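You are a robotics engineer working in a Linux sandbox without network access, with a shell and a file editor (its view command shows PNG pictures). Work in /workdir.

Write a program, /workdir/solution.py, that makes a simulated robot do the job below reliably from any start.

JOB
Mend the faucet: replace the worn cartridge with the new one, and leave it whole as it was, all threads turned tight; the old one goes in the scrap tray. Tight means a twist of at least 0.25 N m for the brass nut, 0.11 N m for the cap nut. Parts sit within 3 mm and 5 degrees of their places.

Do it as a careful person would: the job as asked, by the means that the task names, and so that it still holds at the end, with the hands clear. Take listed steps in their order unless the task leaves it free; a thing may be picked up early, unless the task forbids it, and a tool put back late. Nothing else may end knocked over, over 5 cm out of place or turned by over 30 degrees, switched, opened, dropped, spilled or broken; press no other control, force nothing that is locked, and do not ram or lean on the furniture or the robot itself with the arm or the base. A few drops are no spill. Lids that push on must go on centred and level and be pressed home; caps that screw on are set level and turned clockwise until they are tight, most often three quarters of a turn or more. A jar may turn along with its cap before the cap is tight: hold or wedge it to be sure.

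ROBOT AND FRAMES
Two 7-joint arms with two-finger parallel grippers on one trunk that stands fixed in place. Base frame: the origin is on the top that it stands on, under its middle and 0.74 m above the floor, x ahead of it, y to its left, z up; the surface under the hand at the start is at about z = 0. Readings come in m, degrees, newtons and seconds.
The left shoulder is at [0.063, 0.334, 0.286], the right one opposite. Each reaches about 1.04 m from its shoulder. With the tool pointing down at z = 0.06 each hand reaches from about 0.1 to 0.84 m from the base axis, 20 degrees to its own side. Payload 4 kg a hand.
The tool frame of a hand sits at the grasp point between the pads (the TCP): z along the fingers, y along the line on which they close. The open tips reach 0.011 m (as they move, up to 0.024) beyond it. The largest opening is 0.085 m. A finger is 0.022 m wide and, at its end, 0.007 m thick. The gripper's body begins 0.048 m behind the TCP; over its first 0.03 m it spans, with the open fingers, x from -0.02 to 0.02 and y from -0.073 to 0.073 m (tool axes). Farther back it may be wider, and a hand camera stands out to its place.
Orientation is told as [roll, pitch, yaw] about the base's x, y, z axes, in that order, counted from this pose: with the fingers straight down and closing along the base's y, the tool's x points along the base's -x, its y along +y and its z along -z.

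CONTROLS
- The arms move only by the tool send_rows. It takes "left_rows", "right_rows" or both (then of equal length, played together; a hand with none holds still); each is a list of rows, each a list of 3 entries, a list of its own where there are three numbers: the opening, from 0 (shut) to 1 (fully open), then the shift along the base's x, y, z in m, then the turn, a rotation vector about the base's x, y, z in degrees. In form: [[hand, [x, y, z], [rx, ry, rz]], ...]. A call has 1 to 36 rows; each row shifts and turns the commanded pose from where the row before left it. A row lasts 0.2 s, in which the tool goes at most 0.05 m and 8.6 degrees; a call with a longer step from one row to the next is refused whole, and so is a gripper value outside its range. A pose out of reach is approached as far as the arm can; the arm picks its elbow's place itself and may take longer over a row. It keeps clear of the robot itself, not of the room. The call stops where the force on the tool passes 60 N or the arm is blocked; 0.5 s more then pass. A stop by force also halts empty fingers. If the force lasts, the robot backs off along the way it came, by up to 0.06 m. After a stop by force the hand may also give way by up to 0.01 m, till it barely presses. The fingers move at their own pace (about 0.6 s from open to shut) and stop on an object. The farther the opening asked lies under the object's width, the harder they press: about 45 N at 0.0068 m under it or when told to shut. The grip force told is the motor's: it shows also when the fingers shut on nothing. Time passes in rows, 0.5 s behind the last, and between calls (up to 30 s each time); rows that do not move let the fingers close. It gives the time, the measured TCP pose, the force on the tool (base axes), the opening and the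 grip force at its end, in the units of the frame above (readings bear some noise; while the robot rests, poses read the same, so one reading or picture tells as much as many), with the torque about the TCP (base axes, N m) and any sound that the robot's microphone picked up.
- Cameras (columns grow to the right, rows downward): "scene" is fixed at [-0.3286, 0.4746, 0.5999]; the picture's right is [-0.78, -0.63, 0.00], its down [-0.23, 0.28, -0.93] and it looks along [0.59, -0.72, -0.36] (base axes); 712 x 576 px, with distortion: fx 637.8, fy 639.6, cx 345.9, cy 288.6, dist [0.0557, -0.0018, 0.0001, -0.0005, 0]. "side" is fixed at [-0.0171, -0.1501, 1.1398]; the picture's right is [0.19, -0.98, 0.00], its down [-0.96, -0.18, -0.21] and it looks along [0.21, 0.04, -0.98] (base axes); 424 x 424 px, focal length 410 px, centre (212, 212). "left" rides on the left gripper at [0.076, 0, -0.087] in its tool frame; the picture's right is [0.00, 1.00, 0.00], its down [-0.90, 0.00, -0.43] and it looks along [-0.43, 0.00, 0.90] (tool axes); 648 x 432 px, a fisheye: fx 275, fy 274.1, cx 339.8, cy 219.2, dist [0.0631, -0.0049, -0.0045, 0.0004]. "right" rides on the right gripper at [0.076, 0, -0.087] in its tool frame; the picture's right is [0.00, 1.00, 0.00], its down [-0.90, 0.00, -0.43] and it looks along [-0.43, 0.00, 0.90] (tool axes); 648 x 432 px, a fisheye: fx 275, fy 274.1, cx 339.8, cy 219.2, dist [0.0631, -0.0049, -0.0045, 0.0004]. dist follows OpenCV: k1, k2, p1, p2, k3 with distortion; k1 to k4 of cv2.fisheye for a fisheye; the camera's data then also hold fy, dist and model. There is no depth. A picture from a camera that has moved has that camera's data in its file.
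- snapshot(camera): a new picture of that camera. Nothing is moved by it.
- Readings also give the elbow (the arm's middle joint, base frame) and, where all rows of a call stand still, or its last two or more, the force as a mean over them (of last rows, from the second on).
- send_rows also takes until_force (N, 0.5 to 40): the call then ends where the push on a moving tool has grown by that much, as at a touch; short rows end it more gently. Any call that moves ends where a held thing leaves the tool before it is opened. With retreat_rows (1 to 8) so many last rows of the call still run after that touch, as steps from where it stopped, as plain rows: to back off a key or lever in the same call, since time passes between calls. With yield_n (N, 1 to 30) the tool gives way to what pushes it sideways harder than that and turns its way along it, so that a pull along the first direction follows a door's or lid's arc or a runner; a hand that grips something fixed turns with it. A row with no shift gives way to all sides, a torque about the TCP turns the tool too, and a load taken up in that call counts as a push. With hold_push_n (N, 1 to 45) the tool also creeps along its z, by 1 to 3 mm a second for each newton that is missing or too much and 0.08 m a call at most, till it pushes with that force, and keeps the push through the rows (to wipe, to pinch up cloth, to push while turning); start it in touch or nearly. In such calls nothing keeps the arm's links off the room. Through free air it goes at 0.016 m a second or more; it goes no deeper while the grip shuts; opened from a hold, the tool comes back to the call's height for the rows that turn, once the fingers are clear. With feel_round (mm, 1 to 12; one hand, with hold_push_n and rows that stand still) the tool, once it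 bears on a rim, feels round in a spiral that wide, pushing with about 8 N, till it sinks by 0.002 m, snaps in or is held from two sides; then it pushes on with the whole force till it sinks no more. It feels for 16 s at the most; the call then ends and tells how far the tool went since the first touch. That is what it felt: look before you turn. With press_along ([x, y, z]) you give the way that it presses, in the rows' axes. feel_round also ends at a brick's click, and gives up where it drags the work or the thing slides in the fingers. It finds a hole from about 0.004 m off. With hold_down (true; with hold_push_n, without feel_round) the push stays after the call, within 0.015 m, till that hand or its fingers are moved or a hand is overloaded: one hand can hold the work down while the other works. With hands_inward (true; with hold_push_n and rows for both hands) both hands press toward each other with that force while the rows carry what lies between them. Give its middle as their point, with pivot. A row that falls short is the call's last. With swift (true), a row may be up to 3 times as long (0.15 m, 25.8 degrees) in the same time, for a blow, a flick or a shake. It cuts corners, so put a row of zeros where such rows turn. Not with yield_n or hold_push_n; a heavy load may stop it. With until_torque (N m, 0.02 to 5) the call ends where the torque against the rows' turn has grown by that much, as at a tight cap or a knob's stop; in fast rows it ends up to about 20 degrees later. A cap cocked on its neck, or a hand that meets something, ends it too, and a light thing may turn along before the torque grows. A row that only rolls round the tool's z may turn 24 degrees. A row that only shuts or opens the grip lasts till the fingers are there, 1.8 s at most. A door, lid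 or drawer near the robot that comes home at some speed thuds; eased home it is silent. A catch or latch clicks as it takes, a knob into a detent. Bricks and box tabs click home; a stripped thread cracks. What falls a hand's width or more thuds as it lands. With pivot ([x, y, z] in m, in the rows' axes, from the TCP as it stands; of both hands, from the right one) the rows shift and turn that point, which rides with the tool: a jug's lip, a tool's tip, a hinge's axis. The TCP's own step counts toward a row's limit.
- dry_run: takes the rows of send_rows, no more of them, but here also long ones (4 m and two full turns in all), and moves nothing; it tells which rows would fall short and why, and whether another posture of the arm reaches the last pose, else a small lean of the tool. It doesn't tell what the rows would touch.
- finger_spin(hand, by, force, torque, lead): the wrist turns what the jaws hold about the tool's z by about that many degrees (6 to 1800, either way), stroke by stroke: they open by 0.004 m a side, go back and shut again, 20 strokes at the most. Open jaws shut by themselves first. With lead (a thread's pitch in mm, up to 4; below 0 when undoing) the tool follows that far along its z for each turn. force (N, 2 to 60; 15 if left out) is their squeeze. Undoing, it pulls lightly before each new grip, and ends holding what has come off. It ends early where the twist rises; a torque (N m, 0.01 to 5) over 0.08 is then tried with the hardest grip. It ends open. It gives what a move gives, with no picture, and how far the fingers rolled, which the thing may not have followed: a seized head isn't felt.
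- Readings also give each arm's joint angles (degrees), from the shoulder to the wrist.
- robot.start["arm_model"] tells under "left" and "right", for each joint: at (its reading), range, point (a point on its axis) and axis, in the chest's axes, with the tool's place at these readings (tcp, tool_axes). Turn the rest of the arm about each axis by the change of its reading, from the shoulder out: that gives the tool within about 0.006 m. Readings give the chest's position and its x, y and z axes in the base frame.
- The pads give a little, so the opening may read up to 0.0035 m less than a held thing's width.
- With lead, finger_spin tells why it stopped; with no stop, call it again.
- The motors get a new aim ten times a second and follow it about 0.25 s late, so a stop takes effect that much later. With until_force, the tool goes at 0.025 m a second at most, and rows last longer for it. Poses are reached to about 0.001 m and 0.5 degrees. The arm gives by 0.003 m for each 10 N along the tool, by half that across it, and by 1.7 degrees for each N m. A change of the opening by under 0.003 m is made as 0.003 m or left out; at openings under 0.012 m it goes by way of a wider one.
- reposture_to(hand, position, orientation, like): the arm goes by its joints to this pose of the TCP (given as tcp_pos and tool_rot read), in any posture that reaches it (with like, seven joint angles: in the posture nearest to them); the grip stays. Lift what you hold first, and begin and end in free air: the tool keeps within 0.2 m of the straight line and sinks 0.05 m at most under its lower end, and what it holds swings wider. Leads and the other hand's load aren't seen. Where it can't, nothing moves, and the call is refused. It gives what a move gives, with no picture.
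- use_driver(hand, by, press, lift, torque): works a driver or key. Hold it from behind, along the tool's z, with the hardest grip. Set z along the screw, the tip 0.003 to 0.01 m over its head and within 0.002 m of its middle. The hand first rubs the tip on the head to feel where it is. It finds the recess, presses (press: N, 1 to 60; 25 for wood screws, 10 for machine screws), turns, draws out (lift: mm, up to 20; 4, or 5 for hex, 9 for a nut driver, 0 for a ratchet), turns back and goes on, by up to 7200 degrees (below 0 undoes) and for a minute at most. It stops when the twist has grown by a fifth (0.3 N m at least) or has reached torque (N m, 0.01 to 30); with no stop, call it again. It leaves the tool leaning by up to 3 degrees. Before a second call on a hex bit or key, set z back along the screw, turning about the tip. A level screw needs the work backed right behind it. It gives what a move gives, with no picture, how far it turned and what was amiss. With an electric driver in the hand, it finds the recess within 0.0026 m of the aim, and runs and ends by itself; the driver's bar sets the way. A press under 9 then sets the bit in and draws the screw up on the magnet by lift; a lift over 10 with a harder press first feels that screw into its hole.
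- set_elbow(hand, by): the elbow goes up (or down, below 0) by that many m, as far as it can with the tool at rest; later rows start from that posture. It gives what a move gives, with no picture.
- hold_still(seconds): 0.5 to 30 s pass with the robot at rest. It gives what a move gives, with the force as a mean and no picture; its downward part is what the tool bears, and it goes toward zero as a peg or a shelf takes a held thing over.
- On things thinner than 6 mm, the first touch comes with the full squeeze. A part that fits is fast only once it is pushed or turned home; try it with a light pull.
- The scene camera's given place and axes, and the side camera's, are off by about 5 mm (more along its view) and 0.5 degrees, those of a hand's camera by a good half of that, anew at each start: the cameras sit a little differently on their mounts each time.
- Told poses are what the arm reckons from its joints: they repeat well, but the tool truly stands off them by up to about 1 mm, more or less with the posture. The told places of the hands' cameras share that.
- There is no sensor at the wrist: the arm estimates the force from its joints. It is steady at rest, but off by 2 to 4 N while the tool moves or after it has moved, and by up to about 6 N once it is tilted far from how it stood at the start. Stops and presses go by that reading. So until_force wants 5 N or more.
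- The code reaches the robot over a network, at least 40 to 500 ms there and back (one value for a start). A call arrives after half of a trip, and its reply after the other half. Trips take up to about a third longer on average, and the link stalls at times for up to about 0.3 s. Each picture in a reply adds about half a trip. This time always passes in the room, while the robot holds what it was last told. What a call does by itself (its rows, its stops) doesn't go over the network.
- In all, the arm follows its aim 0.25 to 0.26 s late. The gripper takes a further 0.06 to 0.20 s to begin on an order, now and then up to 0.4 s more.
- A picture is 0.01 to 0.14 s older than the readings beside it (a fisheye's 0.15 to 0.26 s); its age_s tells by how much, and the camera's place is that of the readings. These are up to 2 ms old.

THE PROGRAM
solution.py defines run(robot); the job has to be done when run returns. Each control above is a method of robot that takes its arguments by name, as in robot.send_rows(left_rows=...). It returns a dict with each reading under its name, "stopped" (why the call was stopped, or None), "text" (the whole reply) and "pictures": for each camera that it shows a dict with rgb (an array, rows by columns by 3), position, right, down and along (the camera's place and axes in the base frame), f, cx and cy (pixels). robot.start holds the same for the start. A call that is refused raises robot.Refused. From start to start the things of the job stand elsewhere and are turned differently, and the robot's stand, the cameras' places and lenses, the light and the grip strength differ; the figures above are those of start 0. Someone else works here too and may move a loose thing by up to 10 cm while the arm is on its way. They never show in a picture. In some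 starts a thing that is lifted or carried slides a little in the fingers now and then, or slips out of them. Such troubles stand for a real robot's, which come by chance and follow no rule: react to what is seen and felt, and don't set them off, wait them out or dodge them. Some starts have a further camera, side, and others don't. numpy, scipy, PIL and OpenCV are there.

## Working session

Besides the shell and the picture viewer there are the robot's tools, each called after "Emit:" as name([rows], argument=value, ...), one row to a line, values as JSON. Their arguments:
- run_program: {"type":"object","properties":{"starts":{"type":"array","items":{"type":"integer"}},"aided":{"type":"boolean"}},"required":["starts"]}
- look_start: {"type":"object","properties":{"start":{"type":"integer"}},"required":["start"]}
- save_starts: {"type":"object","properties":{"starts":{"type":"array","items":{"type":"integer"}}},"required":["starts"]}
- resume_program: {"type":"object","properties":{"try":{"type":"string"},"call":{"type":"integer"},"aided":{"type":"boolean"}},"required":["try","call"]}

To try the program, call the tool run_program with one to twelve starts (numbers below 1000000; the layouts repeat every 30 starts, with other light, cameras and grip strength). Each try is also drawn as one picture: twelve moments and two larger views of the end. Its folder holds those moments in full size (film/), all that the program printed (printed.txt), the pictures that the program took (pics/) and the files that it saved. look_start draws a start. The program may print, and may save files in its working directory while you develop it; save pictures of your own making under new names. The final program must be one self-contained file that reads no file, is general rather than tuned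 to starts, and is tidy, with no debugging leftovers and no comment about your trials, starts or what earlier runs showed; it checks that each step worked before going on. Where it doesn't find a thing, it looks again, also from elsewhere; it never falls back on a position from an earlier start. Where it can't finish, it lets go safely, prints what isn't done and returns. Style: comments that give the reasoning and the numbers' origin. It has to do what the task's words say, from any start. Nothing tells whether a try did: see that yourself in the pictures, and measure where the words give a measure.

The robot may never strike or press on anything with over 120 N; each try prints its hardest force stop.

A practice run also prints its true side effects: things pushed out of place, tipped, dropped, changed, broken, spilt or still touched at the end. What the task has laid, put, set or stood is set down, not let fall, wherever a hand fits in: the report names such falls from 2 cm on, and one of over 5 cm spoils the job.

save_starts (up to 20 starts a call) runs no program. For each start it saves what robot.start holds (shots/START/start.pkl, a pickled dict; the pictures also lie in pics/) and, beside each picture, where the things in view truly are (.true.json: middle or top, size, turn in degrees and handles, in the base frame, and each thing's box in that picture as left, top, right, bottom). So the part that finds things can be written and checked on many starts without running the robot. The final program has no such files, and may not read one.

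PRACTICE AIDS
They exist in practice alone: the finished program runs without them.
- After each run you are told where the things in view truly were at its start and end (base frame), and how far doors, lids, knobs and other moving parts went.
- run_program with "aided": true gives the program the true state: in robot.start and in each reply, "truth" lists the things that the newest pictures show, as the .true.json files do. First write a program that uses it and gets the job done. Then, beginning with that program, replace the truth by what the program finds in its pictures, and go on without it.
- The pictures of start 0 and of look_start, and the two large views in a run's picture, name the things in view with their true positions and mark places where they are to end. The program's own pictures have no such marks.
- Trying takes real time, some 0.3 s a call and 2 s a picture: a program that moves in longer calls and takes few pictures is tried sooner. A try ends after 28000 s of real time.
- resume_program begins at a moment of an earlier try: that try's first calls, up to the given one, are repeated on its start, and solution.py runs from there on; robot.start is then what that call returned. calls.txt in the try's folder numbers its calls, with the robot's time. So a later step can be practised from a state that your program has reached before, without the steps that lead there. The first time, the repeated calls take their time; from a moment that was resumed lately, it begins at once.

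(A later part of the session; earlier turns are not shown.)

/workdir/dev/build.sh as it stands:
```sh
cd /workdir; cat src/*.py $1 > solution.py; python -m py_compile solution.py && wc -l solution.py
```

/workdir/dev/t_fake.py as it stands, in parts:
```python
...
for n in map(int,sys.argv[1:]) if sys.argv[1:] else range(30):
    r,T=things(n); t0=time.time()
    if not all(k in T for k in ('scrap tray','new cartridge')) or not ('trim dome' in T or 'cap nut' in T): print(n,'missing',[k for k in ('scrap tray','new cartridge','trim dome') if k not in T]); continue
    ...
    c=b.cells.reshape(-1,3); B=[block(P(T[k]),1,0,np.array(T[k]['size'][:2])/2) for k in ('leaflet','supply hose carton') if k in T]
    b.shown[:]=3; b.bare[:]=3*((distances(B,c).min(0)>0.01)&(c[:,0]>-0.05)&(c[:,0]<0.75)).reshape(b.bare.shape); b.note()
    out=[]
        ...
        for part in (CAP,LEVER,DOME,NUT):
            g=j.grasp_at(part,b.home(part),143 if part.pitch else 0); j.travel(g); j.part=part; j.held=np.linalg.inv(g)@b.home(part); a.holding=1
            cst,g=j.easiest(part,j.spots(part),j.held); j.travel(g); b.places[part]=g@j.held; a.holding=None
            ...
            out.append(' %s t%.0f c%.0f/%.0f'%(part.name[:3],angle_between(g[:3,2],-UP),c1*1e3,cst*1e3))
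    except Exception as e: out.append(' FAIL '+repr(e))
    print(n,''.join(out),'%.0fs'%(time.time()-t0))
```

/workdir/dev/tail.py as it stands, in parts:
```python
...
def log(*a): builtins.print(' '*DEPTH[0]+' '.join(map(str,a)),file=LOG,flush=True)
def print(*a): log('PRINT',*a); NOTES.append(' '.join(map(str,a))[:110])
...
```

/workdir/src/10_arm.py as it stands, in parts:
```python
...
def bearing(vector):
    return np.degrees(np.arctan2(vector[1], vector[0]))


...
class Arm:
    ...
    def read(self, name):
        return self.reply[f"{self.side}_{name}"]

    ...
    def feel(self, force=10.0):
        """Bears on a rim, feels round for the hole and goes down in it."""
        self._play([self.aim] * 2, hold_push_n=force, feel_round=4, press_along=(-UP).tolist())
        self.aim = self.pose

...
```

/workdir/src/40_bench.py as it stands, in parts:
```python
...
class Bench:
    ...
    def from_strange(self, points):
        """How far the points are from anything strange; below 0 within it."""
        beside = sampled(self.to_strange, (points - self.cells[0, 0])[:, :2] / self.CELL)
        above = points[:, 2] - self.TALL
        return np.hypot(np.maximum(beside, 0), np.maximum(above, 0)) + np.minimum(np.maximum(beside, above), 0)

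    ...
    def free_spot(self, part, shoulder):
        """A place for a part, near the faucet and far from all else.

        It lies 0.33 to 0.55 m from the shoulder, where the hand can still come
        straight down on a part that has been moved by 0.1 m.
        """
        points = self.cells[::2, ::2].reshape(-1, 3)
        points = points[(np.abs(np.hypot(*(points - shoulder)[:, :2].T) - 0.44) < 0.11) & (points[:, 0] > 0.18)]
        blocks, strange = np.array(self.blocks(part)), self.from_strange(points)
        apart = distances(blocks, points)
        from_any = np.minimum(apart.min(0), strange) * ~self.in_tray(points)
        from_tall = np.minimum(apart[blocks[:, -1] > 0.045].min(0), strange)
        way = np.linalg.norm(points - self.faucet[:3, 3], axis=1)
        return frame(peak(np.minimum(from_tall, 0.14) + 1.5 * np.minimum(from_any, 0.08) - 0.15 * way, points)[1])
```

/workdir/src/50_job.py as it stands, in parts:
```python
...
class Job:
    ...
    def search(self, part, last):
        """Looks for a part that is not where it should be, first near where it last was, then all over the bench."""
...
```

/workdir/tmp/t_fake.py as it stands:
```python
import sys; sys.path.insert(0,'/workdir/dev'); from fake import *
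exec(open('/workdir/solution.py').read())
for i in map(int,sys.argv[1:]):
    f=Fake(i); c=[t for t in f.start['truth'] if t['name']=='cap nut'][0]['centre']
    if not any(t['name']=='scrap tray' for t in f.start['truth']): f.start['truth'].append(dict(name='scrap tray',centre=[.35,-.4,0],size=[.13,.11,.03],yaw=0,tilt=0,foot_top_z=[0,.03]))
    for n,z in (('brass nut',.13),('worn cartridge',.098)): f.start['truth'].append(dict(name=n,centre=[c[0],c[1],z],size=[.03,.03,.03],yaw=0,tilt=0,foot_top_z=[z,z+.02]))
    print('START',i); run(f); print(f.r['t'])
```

```bash
cd /workdir; sed -i 's/(points - self.cells\[0, 0\])\[:, :2\] \/ self.CELL/(points[:, :2] - self.cells[0, 0, :2]) \/ self.CELL/' src/40_bench.py; sed -i "s/distances(B,c).min(0)/distances(B+[MAST],c).min(0)/; s/    r,T=things(n); t0=time.time()/    r,T=things(n); t0=time.time()\n    if n==1: T['scrap tray']=dict(centre=[0.052,0.163],yaw=0)/" dev/t_fake.py; sh dev/build.sh dev/tail.py; python dev/t_fake.py; wc -l src/*
```

```text
1521 solution.py
0  cap(0.21,0.09)c0^ lev(0.51,-0.39)c0 dom(0.34,-0.51)c0 bra(0.46,-0.48)c0 worn t0 c0 new t24 c8/7 bra t0 c0/0 dom t0 c0/0^ lev t0 c0/0 cap t0 c0/0 1s
1  cap(0.40,0.02)c0 lev(0.37,-0.07)c0 dom(0.35,-0.17)c0 bra(0.44,-0.23)c0 worn t32 c10 new t0 c0/0 bra t0 c0/0 dom t0 c0/0 lev t0 c1/0 cap t0 c0/0 1s
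2  FAIL AttributeError("'Fake' object has no attribute 'set_elbow'") 0s
3  FAIL AttributeError("'Fake' object has no attribute 'set_elbow'") 0s
4  FAIL AttributeError("'Fake' object has no attribute 'set_elbow'") 0s
5  cap(0.45,-0.08)c0^ lev(0.54,-0.12)c0 dom(0.47,-0.19)c0 bra(0.39,-0.29)c0 worn t0 c0 new t0 c6/0 bra t0 c0/0 dom t0 c0/0^ lev t0 c1/0 cap t0 c0/0 1s
6 missing ['scrap tray']
7  FAIL AttributeError("'Fake' object has no attribute 'set_elbow'") 0s
8  cap(0.40,-0.38)c0 lev(0.49,-0.35)c0 dom(0.43,-0.47)c0 bra(0.24,0.05)c0 worn t0 c0 new t0 c3/0 bra t0 c0/0 dom t0 c0/0 lev t0 c0/0 cap t0 c0/0 1s
9  cap(0.42,-0.39)c0^ lev(0.52,-0.40)c0 dom(0.45,-0.48)c0 bra(0.24,0.05)c0 worn t0 c0 new t8 c3/2 bra t0 c0/0 dom t0 c0/0^^ lev t0 c1/0 cap t0 c0/0 1s
10  cap(0.39,-0.30)c0 lev(0.43,-0.39)c0 dom(0.20,0.10)c0 bra(0.38,-0.48)c0 worn t8 c3 new t16 c7/5 bra t0 c0/0 dom t0 c0/0 lev t0 c1/0 cap t0 c0/0 1s
11 missing ['scrap tray']
12  cap(0.38,-0.06)c0 lev(0.48,0.02)c0 dom(0.47,-0.09)c0 bra(0.28,-0.05)c0 worn t0 c0 new t0 c0/0 bra t0 c1/0 dom t0 c0/0 lev t0 c0/0 cap t0 c0/0 1s
13 missing ['scrap tray']
14  cap(0.22,0.11)c0 lev(0.32,-0.54)c0 dom(0.52,-0.18)c0 bra(0.24,-0.61)c0 worn t0 c0 new t0 c0/0 bra t0 c0/0 dom t0 c0/0 lev t0 c1/0 cap t0 c0/0 1s
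15  cap(0.36,0.00)c0 lev(0.43,0.07)c0 dom(0.46,-0.03)c0 bra(0.25,0.00)c1 worn t0 c0 new t16 c6/5 bra t0 c0/0 dom t0 c0/0 lev t0 c0/0 cap t0 c0/0 1s
16  FAIL AttributeError("'Fake' object has no attribute 'set_elbow'") 0s
17  FAIL AttributeError("'Fake' object has no attribute 'set_elbow'") 0s
18  FAIL AttributeError("'Fake' object has no attribute 'set_elbow'") 0s
19  cap(0.32,-0.07)c0 lev(0.48,0.02)c0 dom(0.39,-0.26)c0 bra(0.34,-0.15)c0 worn t0 c0 new t0 c1/0 bra t0 c1/0 dom t0 c0/0 lev t0 c1/0 cap t0 c0/0 1s
20  cap(0.28,-0.08)c0 lev(0.47,0.02)c0 dom(0.55,-0.08)c0 bra(0.57,-0.19)c0 worn t0 c0 new t0 c0/0 bra t0 c0/0 dom t0 c0/0 lev t0 c1/0 cap t0 c0/0 1s
21  cap(0.53,-0.06)c0^ lev(0.41,-0.25)c0 dom(0.56,-0.15)c0 bra(0.39,-0.35)c0 worn t0 c0 new t0 c1/0 bra t0 c0/0 dom t0 c0/0 lev t0 c0/0 cap t0 c0/0 1s
22  cap(0.35,-0.17)c0 lev(0.45,-0.19)c0 dom(0.39,-0.28)c0 bra(0.55,-0.22)c0 worn t0 c0 new t16 c21/5 bra t0 c0/0 dom t0 c0/0 lev t0 c1/0 cap t0 c0/0 1s
23  FAIL AttributeError("'Fake' object has no attribute 'set_elbow'") 0s
24 missing ['scrap tray']
25  cap(0.37,-0.18)c0 lev(0.44,-0.25)c0 dom(0.59,-0.21)c0 bra(0.31,-0.05)c0 worn t0 c0 new t0 c0/0 bra t0 c0/0 dom t0 c0/0 lev t0 c1/0 cap t0 c0/0 1s
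26 missing ['scrap tray']
27 missing ['scrap tray']
28  cap(0.38,-0.06)c0 lev(0.48,0.02)c0 dom(0.47,-0.09)c0 bra(0.36,-0.16)c0 worn t0 c0 new t0 c0/0 bra t0 c0/0 dom t0 c0/0 lev t0 c1/0 cap t0 c0/0 1s
29  cap(0.35,-0.16)c0 lev(0.46,-0.16)c0 dom(0.57,-0.15)c0^ bra(0.39,-0.25)c0 worn t0 c0 new t0 c0/0 bra t0 c0/0 dom t0 c0/0 lev t0 c1/0 cap t0 c0/0 1s
   19 src/00_head.py
  277 src/10_arm.py
  241 src/20_sight.py
   98 src/30_parts.py
  187 src/35_find.py
  129 src/40_bench.py
  501 src/50_job.py
 1452 total
```

```bash
cd /workdir; echo "    def set_elbow(s,**k): return s.r" >> dev/fake.py; python dev/t_fake.py 2 3 4 7 16 17 18 23
```

```text
2  FAIL Lost('it slipped out of the fingers') 0s
3  FAIL Lost('it slipped out of the fingers') 0s
4  FAIL Lost('it slipped out of the fingers') 0s
7  FAIL Lost('it slipped out of the fingers') 0s
16  FAIL Lost('it slipped out of the fingers') 0s
17  FAIL Lost('it slipped out of the fingers') 0s
18  FAIL Lost('it slipped out of the fingers') 0s
23  FAIL Lost('it slipped out of the fingers') 0s
```

```bash
cd /workdir; sed -i 's/a.holding=1/a.holding=0.02/; s/j.part,j.held,a.holding=\(.*\),h,1/j.part,j.held,a.holding=\1,h,0.02/' dev/t_fake.py; python dev/t_fake.py 2 3 4 7 16 17 18 23
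```

```text
2  cap(0.50,-0.25)c0 lev(0.19,0.13)c0 dom(0.58,-0.20)c0 bra(0.50,-0.35)c0 worn t0 c0 new t0 c0/0 bra t0 c0/0 dom t0 c0/0 lev t0 c1/0 cap t0 c0/0 1s
3  cap(0.19,0.15)c0 lev(0.29,0.15)c0 dom(0.37,-0.45)c0 bra(0.31,-0.55)c0 worn t0 c0 new t24 c8/7 bra t0 c0/0 dom t0 c0/0 lev t0 c0/0 cap t0 c0/0 1s
4  cap(0.21,0.10)c0^ lev(0.30,-0.56)c0 dom(0.23,0.19)c0^ bra(0.20,-0.63)c0^^ worn t0 c0 new t16 c6/5^^ bra t0 c0/0 dom t0 c0/0^^ lev t0 c0/0 cap t0 c0/0 1s
7  cap(0.48,-0.17)c0 lev(0.45,-0.26)c0 dom(0.19,0.13)c0 bra(0.57,-0.14)c0 worn t0 c0 new t0 c1/0 bra t0 c0/0 dom t0 c0/0 lev t0 c1/0 cap t0 c0/0 1s
16  cap(0.39,-0.09)c0 lev(0.39,-0.36)c0 dom(0.48,-0.06)c0 bra(0.37,-0.46)c0 worn t0 c0 new t8 c3/2 bra t0 c0/0 dom t0 c0/0 lev t0 c1/0 cap t0 c0/0 1s
17  cap(0.49,-0.14)c0 lev(0.48,-0.03)c0 dom(0.58,-0.17)c0 bra(0.19,0.13)c0 worn t0 c0 new t8 c3/2 bra t0 c0/0 dom t0 c0/0 lev t0 c1/0 cap t0 c0/0 1s
18  cap(0.38,-0.23)c0 lev(0.43,0.07)c0 dom(0.48,-0.22)c0 bra(0.56,-0.14)c0 worn t16 c6 new t0 c0/0 bra t0 c0/0 dom t0 c0/0 lev t0 c0/0 cap t0 c0/0 1s
23 ^ cap(0.47,-0.26)c0^^ lev(0.46,-0.36)c0^ FAIL TypeError("'NoneType' object is not subscriptable") 0s
```

```bash
cd /workdir; sed -i "s/    except Exception as e: out.append(' FAIL '+repr(e))/    except Exception as e: out.append(' FAIL '+repr(e)+str(b.free_spot(part,a.shoulder)[:2,3])+str(b.faucet[:2,3]))/" dev/t_fake.py; python dev/t_fake.py 23
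```

```text
23 ^ cap(0.47,-0.26)c0^^ lev(0.46,-0.36)c0^ FAIL TypeError("'NoneType' object is not subscriptable")[0.19 0.2 ][ 0.275 -0.05 ] 0s
```

```bash
cd /workdir; python - <<'EOF'
s=open('src/40_bench.py').read()
a='''        points = points[(np.abs(np.hypot(*(points - shoulder)[:, :2].T) - 0.44) < 0.11) & (points[:, 0] > 0.18)]
'''
b='''        x, y, _ = (points - shoulder).T
        points = points[(np.abs(np.hypot(x, y) - 0.44) < 0.11) & (np.abs(bearing((x, y))) < 68)]
'''
assert a in s; s=s.replace(a,b)
s=s.replace('''        It lies 0.33 to 0.55 m from the shoulder, where the hand can still come
        straight down on a part that has been moved by 0.1 m.''','''        It lies 0.33 to 0.55 m from the shoulder and short of the mast, where the
        hand can still come straight down on a part that has been moved by 0.1 m.''')
open('src/40_bench.py','w').write(s)
EOF
sh dev/build.sh dev/tail.py; python dev/t_fake.py 23 4 3 17 10
```

```text
1522 solution.py
23 ^ cap(0.47,-0.26)c0^^ lev(0.46,-0.36)c0^^ dom(0.40,-0.45)c0^^ bra(0.57,-0.40)c0^ worn t0 c0 new t0 c0/0^^ bra t0 c0/0^^ dom t0 c0/0^^ lev t0 c1/0^^ cap t0 c0/0 1s
4 ^ cap(0.30,-0.56)c0^ lev(0.23,0.09)c0^ dom(0.22,-0.62)c0^^ bra(0.35,-0.64)c0^^ worn t0 c0 new t16 c6/5^^ bra t0 c0/0^^ dom t0 c0/0 lev t0 c0/0^^ cap t0 c0/0 1s
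3  cap(0.26,0.15)c0 lev(0.37,-0.45)c0 dom(0.32,-0.54)c0 bra(0.22,-0.62)c0 worn t0 c0 new t24 c8/7 bra t0 c0/0 dom t0 c0/0 lev t0 c0/0 cap t0 c0/0 1s
17  cap(0.49,-0.14)c0 lev(0.48,-0.03)c0 dom(0.58,-0.17)c0 bra(0.40,-0.42)c0 worn t0 c0 new t8 c3/2 bra t0 c0/0 dom t0 c0/0 lev t0 c1/0 cap t0 c0/0 1s
10  cap(0.39,-0.30)c0 lev(0.43,-0.39)c0 dom(0.38,-0.48)c0^ bra(0.58,-0.28)c0^ worn t8 c3 new t16 c7/5^^ bra t0 c0/0 dom t0 c0/0 lev t0 c1/0 cap t0 c0/0 1s
```

Emit:
run_program(starts=[30,31,34,48,52,44,38,56,50,39,43,53], aided=true)

```text
start 30: the program ran to its end; ended at 649 s after 275 calls; force stops 0; side effects: none; picture: runs/012_start30/film.png
truly, at the start (base frame, m): new cartridge middle [0.089, -0.229, 0.05], turned 107.0 degrees; trim dome middle [0.275, -0.2, 0.145], turned -90.0 degrees; faucet lever middle [0.275, -0.162, 0.176], turned -90.0 degrees; cap nut middle [0.275, -0.2, 0.197], turned -90.0 degrees; scrap top [0.376, -0.348, 0.004], turned -123.0 degrees; scrap tray middle [0.376, -0.348, 0.016], turned -123.0 degrees; supply hose carton middle [0.65, -0.47, 0.038], turned -85.0 degrees; leaflet middle [0.554, -0.003, 0.133], turned -79.0 degrees
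truly, at the end (base frame, m): new cartridge middle [0.275, -0.2, 0.148], turned 62.0 degrees; trim dome middle [0.275, -0.2, 0.145], turned -89.0 degrees; faucet lever middle [0.275, -0.163, 0.176], turned -89.0 degrees; cap nut middle [0.275, -0.2, 0.197], turned -34.0 degrees; worn cartridge middle [0.374, -0.348, 0.054], turned -120.0 degrees; scrap top [0.376, -0.348, 0.004], turned -123.0 degrees; scrap tray middle [0.376, -0.348, 0.016], turned -123.0 degrees; leaflet middle [0.554, -0.003, 0.133], turned -79.0 degrees
t=649 wall=2356 The faucet is mended.

start 31: the program ran to its end; ended at 606 s after 290 calls; force stops 0; side effects: none; picture: runs/012_start31/film.png
truly, at the start (base frame, m): new cartridge middle [0.226, 0.006, 0.05], turned 70.0 degrees; trim dome middle [0.275, 0.15, 0.145], turned -90.0 degrees; faucet lever middle [0.275, 0.188, 0.176], turned -90.0 degrees; cap nut middle [0.275, 0.15, 0.197], turned -90.0 degrees; scrap top [0.052, 0.163, 0.004], turned -121.0 degrees; leaflet middle [0.562, 0.374, 0.133], turned -91.0 degrees
truly, at the end (base frame, m): new cartridge middle [0.275, 0.15, 0.148], turned 70.0 degrees; trim dome middle [0.275, 0.15, 0.145], turned -90.0 degrees; faucet lever middle [0.276, 0.187, 0.176], turned -91.0 degrees; cap nut middle [0.275, 0.15, 0.197], turned -28.0 degrees; worn cartridge middle [0.046, 0.163, 0.054], turned -102.0 degrees; scrap top [0.052, 0.163, 0.004], turned -121.0 degrees; scrap tray middle [0.052, 0.163, 0.016], turned -121.0 degrees; leaflet middle [0.562, 0.374, 0.133], turned -91.0 degrees
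t=606 wall=2204 The faucet is mended.

start 34: the program ran to its end; ended at 740 s after 300 calls; force stops 0; side effects: none; picture: runs/012_start34/film.png
truly, at the start (base frame, m): new cartridge middle [0.225, -0.363, 0.05], turned 159.0 degrees; trim dome middle [0.175, -0.2, 0.145], turned -90.0 degrees; faucet lever middle [0.175, -0.162, 0.176], turned -90.0 degrees; cap nut middle [0.175, -0.2, 0.197], turned -90.0 degrees; scrap top [0.341, -0.416, 0.004], turned -116.0 degrees; leaflet middle [0.44, -0.025, 0.133], turned -105.0 degrees; supply hose carton middle [0.55, -0.47, 0.038], turned -85.0 degrees; scrap tray middle [0.341, -0.416, 0.016], turned -116.0 degrees
truly, at the end (base frame, m): new cartridge middle [0.175, -0.2, 0.148], turned -137.0 degrees; trim dome middle [0.175, -0.2, 0.145], turned -106.0 degrees; faucet lever middle [0.175, -0.163, 0.176], turned -90.0 degrees; cap nut middle [0.175, -0.2, 0.197], turned -38.0 degrees; worn cartridge middle [0.341, -0.412, 0.054], turned -159.0 degrees; scrap top [0.341, -0.416, 0.004], turned -116.0 degrees; leaflet middle [0.44, -0.025, 0.133], turned -105.0 degrees; scrap tray middle [0.341, -0.416, 0.016], turned -116.0 degrees
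t=739 wall=2668 The faucet is mended.

start 48: the program ran to its end; ended at 593 s after 270 calls; force stops 0; side effects: none; picture: runs/012_start48/film.png
truly, at the start (base frame, m): new cartridge middle [0.414, -0.077, 0.05], turned 104.0 degrees; trim dome middle [0.275, -0.05, 0.145], turned -90.0 degrees; faucet lever middle [0.275, -0.012, 0.176], turned -90.0 degrees; cap nut middle [0.275, -0.05, 0.197], turned -90.0 degrees; scrap top [0.232, -0.322, 0.004], turned -102.0 degrees; leaflet middle [0.612, 0.212, 0.133], turned -101.0 degrees; scrap tray middle [0.232, -0.322, 0.016], turned -102.0 degrees
truly, at the end (base frame, m): new cartridge middle [0.275, -0.05, 0.148], turned 118.0 degrees; trim dome middle [0.275, -0.05, 0.145], turned -108.0 degrees; faucet lever middle [0.275, -0.013, 0.176], turned -91.0 degrees; cap nut middle [0.275, -0.05, 0.197], turned -20.0 degrees; worn cartridge middle [0.233, -0.318, 0.054], turned 140.0 degrees; scrap top [0.232, -0.322, 0.004], turned -102.0 degrees; scrap tray middle [0.232, -0.322, 0.016], turned -102.0 degrees
t=592 wall=2142 The faucet is mended.

start 52: the program ran to its end; ended at 580 s after 273 calls; force stops 0; side effects: none; picture: runs/012_start52/film.png
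truly, at the start (base frame, m): new cartridge middle [0.055, -0.111, 0.05], turned 178.0 degrees; trim dome middle [0.275, 0.05, 0.145], turned -90.0 degrees; faucet lever middle [0.275, 0.088, 0.176], turned -90.0 degrees; cap nut middle [0.275, 0.05, 0.197], turned -90.0 degrees; scrap top [0.423, -0.043, 0.004], turned 173.0 degrees; scrap tray middle [0.423, -0.043, 0.016], turned 173.0 degrees; supply hose carton middle [0.65, -0.22, 0.038], turned -85.0 degrees; leaflet middle [0.626, 0.283, 0.133], turned -91.0 degrees
truly, at the end (base frame, m): new cartridge middle [0.275, 0.05, 0.148], turned 148.0 degrees; trim dome middle [0.275, 0.05, 0.145], turned -74.0 degrees; faucet lever middle [0.275, 0.087, 0.176], turned -90.0 degrees; cap nut middle [0.275, 0.05, 0.197], turned -33.0 degrees; worn cartridge middle [0.418, -0.044, 0.054], turned -111.0 degrees; scrap top [0.423, -0.043, 0.004], turned 173.0 degrees; scrap tray middle [0.423, -0.043, 0.016], turned 173.0 degrees
t=580 wall=2162 The faucet is mended.

start 44: the program ran to its end; ended at 608 s after 275 calls; force stops 0; side effects: none; picture: runs/012_start44/film.png
truly, at the start (base frame, m): new cartridge middle [0.367, -0.211, 0.05], turned -103.0 degrees; trim dome middle [0.225, -0.2, 0.145], turned -90.0 degrees; faucet lever middle [0.225, -0.162, 0.176], turned -90.0 degrees; cap nut middle [0.225, -0.2, 0.197], turned -90.0 degrees; scrap top [0.407, -0.397, 0.004], turned -77.0 degrees; leaflet middle [0.504, 0.181, 0.133], turned -104.0 degrees; scrap tray middle [0.407, -0.397, 0.016], turned -77.0 degrees; supply hose carton middle [0.6, -0.47, 0.038], turned -85.0 degrees
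truly, at the end (base frame, m): new cartridge middle [0.225, -0.2, 0.148], turned -88.0 degrees; trim dome middle [0.225, -0.2, 0.145], turned -91.0 degrees; faucet lever middle [0.225, -0.163, 0.176], turned -91.0 degrees; cap nut middle [0.225, -0.2, 0.197], turned -17.0 degrees; worn cartridge middle [0.406, -0.389, 0.054], turned -138.0 degrees; scrap top [0.407, -0.397, 0.004], turned -77.0 degrees; scrap tray middle [0.407, -0.397, 0.016], turned -77.0 degrees
t=608 wall=2163 The faucet is mended.

start 38: the program ran to its end; ended at 598 s after 278 calls; force stops 0; side effects: none; picture: runs/012_start38/film.png
truly, at the start (base frame, m): new cartridge middle [0.404, -0.218, 0.05], turned 168.0 degrees; trim dome middle [0.275, -0.25, 0.145], turned -90.0 degrees; faucet lever middle [0.275, -0.212, 0.176], turned -90.0 degrees; cap nut middle [0.275, -0.25, 0.197], turned -90.0 degrees; scrap top [0.296, -0.548, 0.004], turned -65.0 degrees; scrap tray middle [0.296, -0.548, 0.016], turned -65.0 degrees; leaflet middle [0.546, 0.057, 0.133], turned -92.0 degrees
truly, at the end (base frame, m): new cartridge middle [0.275, -0.25, 0.148], turned 167.0 degrees; trim dome middle [0.275, -0.25, 0.145], turned -90.0 degrees; faucet lever middle [0.276, -0.213, 0.176], turned -91.0 degrees; cap nut middle [0.275, -0.25, 0.197], turned -16.0 degrees; worn cartridge middle [0.298, -0.54, 0.054], turned -157.0 degrees; scrap top [0.296, -0.548, 0.004], turned -65.0 degrees; scrap tray middle [0.296, -0.548, 0.016], turned -65.0 degrees
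t=598 wall=2117 The faucet is mended.

start 56: the program ran to its end; ended at 596 s after 289 calls; force stops 0; side effects: none; picture: runs/012_start56/film.png
truly, at the start (base frame, m): new cartridge middle [0.215, -0.468, 0.05], turned -32.0 degrees; trim dome middle [0.275, -0.2, 0.145], turned -90.0 degrees; faucet lever middle [0.275, -0.162, 0.176], turned -90.0 degrees; cap nut middle [0.275, -0.2, 0.197], turned -90.0 degrees; scrap top [0.416, -0.339, 0.004], turned -120.0 degrees; scrap tray middle [0.416, -0.339, 0.016], turned -120.0 degrees
truly, at the end (base frame, m): new cartridge middle [0.275, -0.2, 0.148], turned 44.0 degrees; trim dome middle [0.275, -0.2, 0.145], turned -76.0 degrees; faucet lever middle [0.276, -0.163, 0.176], turned -92.0 degrees; cap nut middle [0.275, -0.2, 0.197], turned -27.0 degrees; worn cartridge middle [0.413, -0.336, 0.054], turned -120.0 degrees; scrap top [0.416, -0.339, 0.004], turned -120.0 degrees; scrap tray middle [0.416, -0.339, 0.016], turned -120.0 degrees
t=596 wall=2208 The faucet is mended.

start 50: the program ran to its end; ended at 659 s after 274 calls; force stops 0; side effects: none; picture: runs/012_start50/film.png
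truly, at the start (base frame, m): new cartridge middle [0.199, 0.061, 0.05], turned -113.0 degrees; trim dome middle [0.325, 0.1, 0.145], turned -90.0 degrees; faucet lever middle [0.325, 0.138, 0.176], turned -90.0 degrees; cap nut middle [0.325, 0.1, 0.197], turned -90.0 degrees; scrap top [0.423, -0.137, 0.004], turned -80.0 degrees; leaflet middle [0.644, 0.282, 0.133], turned -74.0 degrees; scrap tray middle [0.423, -0.137, 0.016], turned -80.0 degrees
truly, at the end (base frame, m): new cartridge middle [0.325, 0.1, 0.148], turned -128.0 degrees; trim dome middle [0.325, 0.1, 0.145], turned -119.0 degrees; faucet lever middle [0.326, 0.137, 0.176], turned -91.0 degrees; cap nut middle [0.325, 0.1, 0.197], turned -26.0 degrees; worn cartridge middle [0.422, -0.131, 0.054], turned -121.0 degrees; scrap top [0.423, -0.137, 0.004], turned -80.0 degrees; scrap tray middle [0.423, -0.137, 0.016], turned -80.0 degrees; leaflet middle [0.644, 0.282, 0.133], turned -74.0 degrees
t=659 wall=2322 The faucet is mended.

start 39: the program ran to its end; ended at 625 s after 266 calls; force stops 0; side effects: none; picture: runs/012_start39/film.png
truly, at the start (base frame, m): new cartridge middle [0.261, -0.366, 0.05], turned 79.0 degrees; trim dome middle [0.275, -0.25, 0.145], turned -90.0 degrees; faucet lever middle [0.275, -0.212, 0.176], turned -90.0 degrees; cap nut middle [0.275, -0.25, 0.197], turned -90.0 degrees; scrap top [0.316, -0.524, 0.004], turned -87.0 degrees; leaflet middle [0.544, -0.034, 0.133], turned -86.0 degrees; scrap tray middle [0.316, -0.524, 0.016], turned -87.0 degrees; supply hose carton middle [0.65, -0.52, 0.038], turned -85.0 degrees
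truly, at the end (base frame, m): new cartridge middle [0.275, -0.25, 0.148], turned 109.0 degrees; trim dome middle [0.275, -0.25, 0.145], turned -90.0 degrees; faucet lever middle [0.276, -0.213, 0.176], turned -91.0 degrees; cap nut middle [0.275, -0.25, 0.197], turned -30.0 degrees; worn cartridge middle [0.318, -0.516, 0.054], turned -151.0 degrees; scrap top [0.316, -0.524, 0.004], turned -87.0 degrees; leaflet middle [0.544, -0.034, 0.133], turned -86.0 degrees; scrap tray middle [0.316, -0.524, 0.016], turned -87.0 degrees
t=625 wall=2187 The faucet is mended.

start 43: the program ran to its end; ended at 667 s after 272 calls; force stops 0; side effects: none; picture: runs/012_start43/film.png
truly, at the start (base frame, m): new cartridge middle [0.21, -0.087, 0.05], turned 109.0 degrees; trim dome middle [0.275, 0.05, 0.145], turned -90.0 degrees; faucet lever middle [0.275, 0.088, 0.176], turned -90.0 degrees; cap nut middle [0.275, 0.05, 0.197], turned -90.0 degrees; scrap top [0.439, -0.119, 0.004], turned -70.0 degrees; scrap tray middle [0.439, -0.119, 0.016], turned -70.0 degrees; supply hose carton middle [0.65, -0.22, 0.038], turned -85.0 degrees
truly, at the end (base frame, m): new cartridge middle [0.275, 0.05, 0.148], turned 109.0 degrees; trim dome middle [0.275, 0.05, 0.145], turned -100.0 degrees; faucet lever middle [0.274, 0.087, 0.176], turned -88.0 degrees; cap nut middle [0.275, 0.05, 0.197], turned -27.0 degrees; worn cartridge middle [0.438, -0.116, 0.054], turned -118.0 degrees; scrap top [0.439, -0.119, 0.004], turned -70.0 degrees; scrap tray middle [0.439, -0.119, 0.016], turned -70.0 degrees; leaflet middle [0.592, 0.222, 0.133], turned -104.0 degrees
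t=667 wall=2287 The faucet is mended.

start 53: the program ran to its end; ended at 622 s after 301 calls; force stops 0; side effects: none; picture: runs/012_start53/film.png
truly, at the start (base frame, m): new cartridge middle [0.267, -0.173, 0.05], turned -94.0 degrees; trim dome middle [0.275, -0.05, 0.145], turned -90.0 degrees; faucet lever middle [0.275, -0.012, 0.176], turned -90.0 degrees; cap nut middle [0.275, -0.05, 0.197], turned -90.0 degrees; scrap top [0.328, -0.302, 0.004], turned -96.0 degrees; leaflet middle [0.512, 0.096, 0.133], turned -99.0 degrees
truly, at the end (base frame, m): new cartridge middle [0.275, -0.05, 0.148], turned -79.0 degrees; trim dome middle [0.275, -0.05, 0.145], turned 164.0 degrees; faucet lever middle [0.275, -0.012, 0.176], turned -90.0 degrees; cap nut middle [0.275, -0.05, 0.197], turned -29.0 degrees; worn cartridge middle [0.327, -0.296, 0.054], turned -141.0 degrees; scrap top [0.328, -0.302, 0.004], turned -96.0 degrees; leaflet middle [0.512, 0.096, 0.133], turned -99.0 degrees; scrap tray middle [0.328, -0.302, 0.016], turned -96.0 degrees
t=622 wall=2220 The faucet is mended.
```

```bash
cd /workdir; cat > dev/stat.py <<'EOF'
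import sys,re,glob,numpy as np
def num(s): return [float(x) for x in re.findall(r'-?\d+\.?\d*',s)]
for d in sorted(glob.glob(f'/workdir/runs/{sys.argv[1]}_start*'),key=lambda d:int(d.split('start')[1])):
    L=open(d+'/log.txt').read().splitlines(); o=[]; cur=None; mode=sys.argv[2]
    j3=max(abs(num(l.split(' j ')[1])[2]) for l in L[6:] if ' j [' in l)
    for i,l in enumerate(L):
        s=l.strip()
        if s.startswith('FIT '): cur=s[4:7]
        if mode=='see':
            if s.startswith('find_faucet'): o.append('F'+re.search(r'score (\S+)',s)[1])
            if s.startswith('calibrate') and 'TRUE' in s: n=num(s); o.append('cal%.1f,%.1f'%(n[0]-n[5]*1e3,n[1]-n[6]*1e3))
            if s.startswith('find_tray') and 'None' not in s: n=num(s); o.append('tr%.0f'%np.hypot(n[0]-n[5]*1e3,n[1]-n[6]*1e3))
            elif s.startswith('find_tray'): o.append('trNone')
            if s.startswith('find_standing') and 'None' not in s: o.append(s[14:15]+re.search(r'share 0(\S+)',s)[1][1:])
            if s.startswith('find_in_hand'): o.append('h'+re.search(r'share 0(\S+)',s)[1][1:])
        if mode=='fit':
            if s.startswith('FIT '): o.append('| '+cur)
            if s.startswith('find_in_hand'):
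                n=num(s)
                if abs(n[2])>2.2 or abs(n[4])>2.5 or abs(n[0])>1.8: o.append('SLIDE(%s %.1f %.1f %.0f)'%(s[13:16],n[0],n[2],n[4]))
            if s.startswith('FEEL'): a,b=num(L[i-1]),num(L[i+1]); o.append('feel(%.1f,%.1f,%.1f)'%tuple(np.subtract(b[1:4],a[1:4])))
            if s.startswith('find_on_faucet'): o.append('y%.1f'%(num(s)[3]-90))
            if 'snap' in s and s.startswith('t '): o.append('snap')
            if s.startswith('SEARCH') or s.startswith('PRINT') and 'mended' not in s: o.append(s)
        if mode=='tq':
            if s.startswith('SCREW_ON'):
                k=i+1; T=[]
                while L[k].startswith(l[:len(l)-len(s)]+' '): T.append(num(L[k])); k+=1
                o.append('\n   '+cur+' g%.0f '%T[-1][16]+' '.join('%.2f'%t[14] for t in T[17:]))
    print(d.split('start')[1],'j3max %d'%j3,' '.join(o))
EOF
for m in see fit tq; do python dev/stat.py 012 $m; done
```

```text
30 j3max 120 F0.21 F0.24 cal-0.2,-0.1 tr2 h79 c71 h73 l68 h83 d82 h67 b73 h71 tr2 w63 tr2 n79 n81 h74 b69 b67 h73 d82 d89 h77 l76 l71 h63 c65 c74 h79
31 j3max 51 F0.14 F0.16 cal0.1,0.4 tr10 h74 c68 h61 l64 h86 d83 h71 b81 h61 tr2 h60 tr2 w49 tr2 n61 n63 h73 b66 b68 h74 d50 d82 h64 l68 l66 h63 c57 c34 c66 h71
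34 j3max 74 F0.07 F0.12 cal0.4,0.1 tr4 h74 c60 h64 l55 h73 d79 h63 b63 h65 tr1 w54 tr1 n67 n71 h75 b69 b64 h62 d86 d90 h61 l68 l63 h51 c59 c61 h73
38 j3max 38 F0.27 F0.26 cal-0.1,-0.2 tr8 h72 c73 h66 l51 h68 d83 h79 b83 h65 tr2 w52 tr2 n63 n68 h68 b65 b74 h71 d70 d89 h77 l82 l53 h63 c62 c32 c72 h67
39 j3max 33 F0.20 F0.25 cal0.1,-0.2 tr8 h64 c65 h62 l60 h68 d74 h68 b70 h58 tr2 w50 tr2 n54 n65 h62 b62 b76 h72 d63 d73 h61 l72 l57 h61 c70 c32 c73 h70
43 j3max 72 F0.12 F0.16 cal0.4,0.2 tr3 h64 c72 h62 l68 h50 d50 h65 b68 h67 tr3 w45 tr3 n67 n68 h64 b57 b70 h79 d49 d50 h73 l62 l59 h59 c61 c70 h77
44 j3max 44 F0.26 F0.29 cal0.0,0.3 tr9 h73 c76 h67 l69 h74 d85 h72 b72 h70 tr1 w59 tr1 n75 n80 h72 b72 b75 h76 d78 d91 h71 l64 l79 h77 c52 c77 h75
48 j3max 71 F0.24 F0.28 cal0.1,-0.1 tr6 h67 c68 h56 l67 h62 d84 h76 b70 h59 tr3 w46 tr3 n61 n69 h70 b58 b66 h61 d68 d92 h65 l63 l62 h59 c61 c38 c70 h72
50 j3max 64 F0.11 F0.16 cal0.0,0.3 tr5 h75 c69 h62 l69 h69 d63 h73 b69 h61 tr1 w40 tr1 n61 n60 h66 b61 b67 h74 d53 d84 h70 l68 l34 l62 h57 c63 c34 c63 h70
52 j3max 73 F0.18 F0.19 cal-0.3,-0.1 tr5 h79 c76 h72 l73 h92 d94 h74 b72 h73 tr1 w64 tr1 n81 n81 h75 b71 b77 h76 d80 d94 h74 l73 l72 h76 c63 c73 h81
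53 j3max 85 F0.22 F0.25 cal-0.2,-0.3 tr6 h75 c72 h78 l70 h84 d89 h83 b83 h73 tr3 w66 tr3 n72 n74 h83 b73 b80 h78 d73 d39 d91 h82 l76 l74 h68 c70 c76 h78
56 j3max 43 F0.15 F0.19 cal0.7,-0.2 tr4 h80 c73 h66 l73 h78 d87 h77 b76 h74 tr2 w66 tr2 n82 n85 h74 b74 b09 b75 b71 b74 h75 d93 d91 h78 l70 l59 h67 c65 c71 h79
30 j3max 120 | new | bra | dom snap | lev y0.0 snap y-0.1 | cap
31 j3max 51 SLIDE(wor -0.3 0.8 -3) | new | bra | dom snap | lev y-1.3 snap y-1.6 | cap
34 j3max 74 SLIDE(cap -0.6 -3.1 -1) SLIDE(bra -0.5 -3.1 -1) | new | bra | dom snap | lev y5.4 y1.3 snap y-0.1 | cap
38 j3max 38 SLIDE(cap -0.3 -2.5 -1) SLIDE(lev 0.2 0.3 -3) | new | bra | dom snap | lev y-1.6 snap y-1.7 | cap
39 j3max 33 | new | bra | dom snap | lev y-0.7 snap y-1.1 | cap
43 j3max 72 SLIDE(dom -0.9 -4.7 -5) | new | bra SLIDE(bra 0.6 2.7 -2) | dom snap | lev SLIDE(lev 0.1 0.2 -4) y0.2 snap y-0.1 | cap
44 j3max 44 SLIDE(cap -0.4 -2.3 1) | new | bra | dom snap | lev y-0.4 snap y0.3 | cap
48 j3max 71 SLIDE(cap 0.3 -3.6 -3) SLIDE(dom 0.4 -3.1 -0) SLIDE(bra 0.6 10.9 -1) | new | bra | dom snap | lev y0.8 snap y0.0 | cap
50 j3max 64 SLIDE(bra 0.1 -2.4 -0) | new | bra | dom feel(0.5,-0.8,-0.3) snap | lev y-1.1 snap y-1.5 | cap
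52 j3max 73 | new | bra | dom snap | lev y0.6 snap y0.4 | cap
53 j3max 85 | new | bra | dom snap | lev y0.2 snap y-0.2 | cap
56 j3max 43 SLIDE(cap -0.3 -2.6 -0) | new | bra | dom snap | lev y1.9 y-0.7 snap y-1.2 | cap
30 j3max 120 
   bra g21 0.06 0.06 0.06 0.05 0.05 0.05 0.05 0.05 0.05 0.05 0.05 0.05 
   cap g14 0.03 0.03 0.03 0.03 0.03 0.03 0.03 0.03
31 j3max 51 
   bra g83 0.05 0.05 0.05 0.05 0.05 0.05 0.05 0.05 0.05 
   cap g58 0.03 0.03 0.03 0.03 0.03 0.03 0.03 0.03 0.03 0.03 0.03 0.03 0.03 0.04 0.04 0.03 0.03 0.03
34 j3max 74 
   bra g-10 0.05 0.05 0.05 0.05 0.05 0.05 0.05 0.05 
   cap g-6 0.03 0.03 0.03 0.03 0.03 0.03 0.03 0.03
38 j3max 38 
   bra g21 0.05 0.05 0.05 0.05 0.05 0.05 0.05 0.05 
   cap g14 0.03 0.03 0.03 0.03 0.03 0.03 0.03 0.03 0.03 0.03 0.03 0.03 0.03 0.04 0.04 0.03 0.03 0.03 0.03
39 j3max 33 
   bra g21 0.05 0.05 0.05 0.05 0.05 0.05 0.05 0.05 
   cap g3 0.03 0.03 0.03 0.03 0.03 0.03 0.03 0.03
43 j3max 72 
   bra g96 0.05 0.05 0.05 0.05 0.05 0.05 0.05 0.05 0.05 0.05 
   cap g77 0.03 0.03 0.03 0.03 0.03 0.03 0.03 0.03 0.03
44 j3max 44 
   bra g20 0.05 0.05 0.05 0.05 0.05 0.05 0.05 0.05 0.05 0.05 0.05 
   cap g18 0.03 0.03 0.03 0.03 0.03 0.03 0.03 0.03
48 j3max 71 
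   bra g63 0.05 0.05 0.05 0.05 0.05 0.05 0.05 0.05 0.05 
   cap g69 0.03 0.03 0.03 0.03 0.03 0.03 0.03 0.03
50 j3max 64 
   bra g79 0.05 0.05 0.05 0.05 0.05 0.05 0.05 0.05 
   cap g74 0.03 0.03 0.03 0.03 0.03 0.03 0.03 0.03 0.03
52 j3max 73 
   bra g76 0.05 0.05 0.05 0.05 0.05 0.05 0.05 0.05 
   cap g71 0.03 0.03 0.03 0.03 0.03 0.03 0.03 0.03 0.03
53 j3max 85 
   bra g66 0.05 0.05 0.05 0.05 0.05 0.05 0.05 0.05 0.05 
   cap g56 0.03 0.03 0.03 0.03 0.03 0.03 0.03 0.03
56 j3max 43 
   bra g25 0.05 0.05 0.05 0.05 0.05 0.05 0.05 0.05 0.05 0.05 
   cap g12 0.03 0.03 0.03 0.03 0.03 0.03 0.03 0.03 0.03 0.03 0.03 0.03 0.03
```

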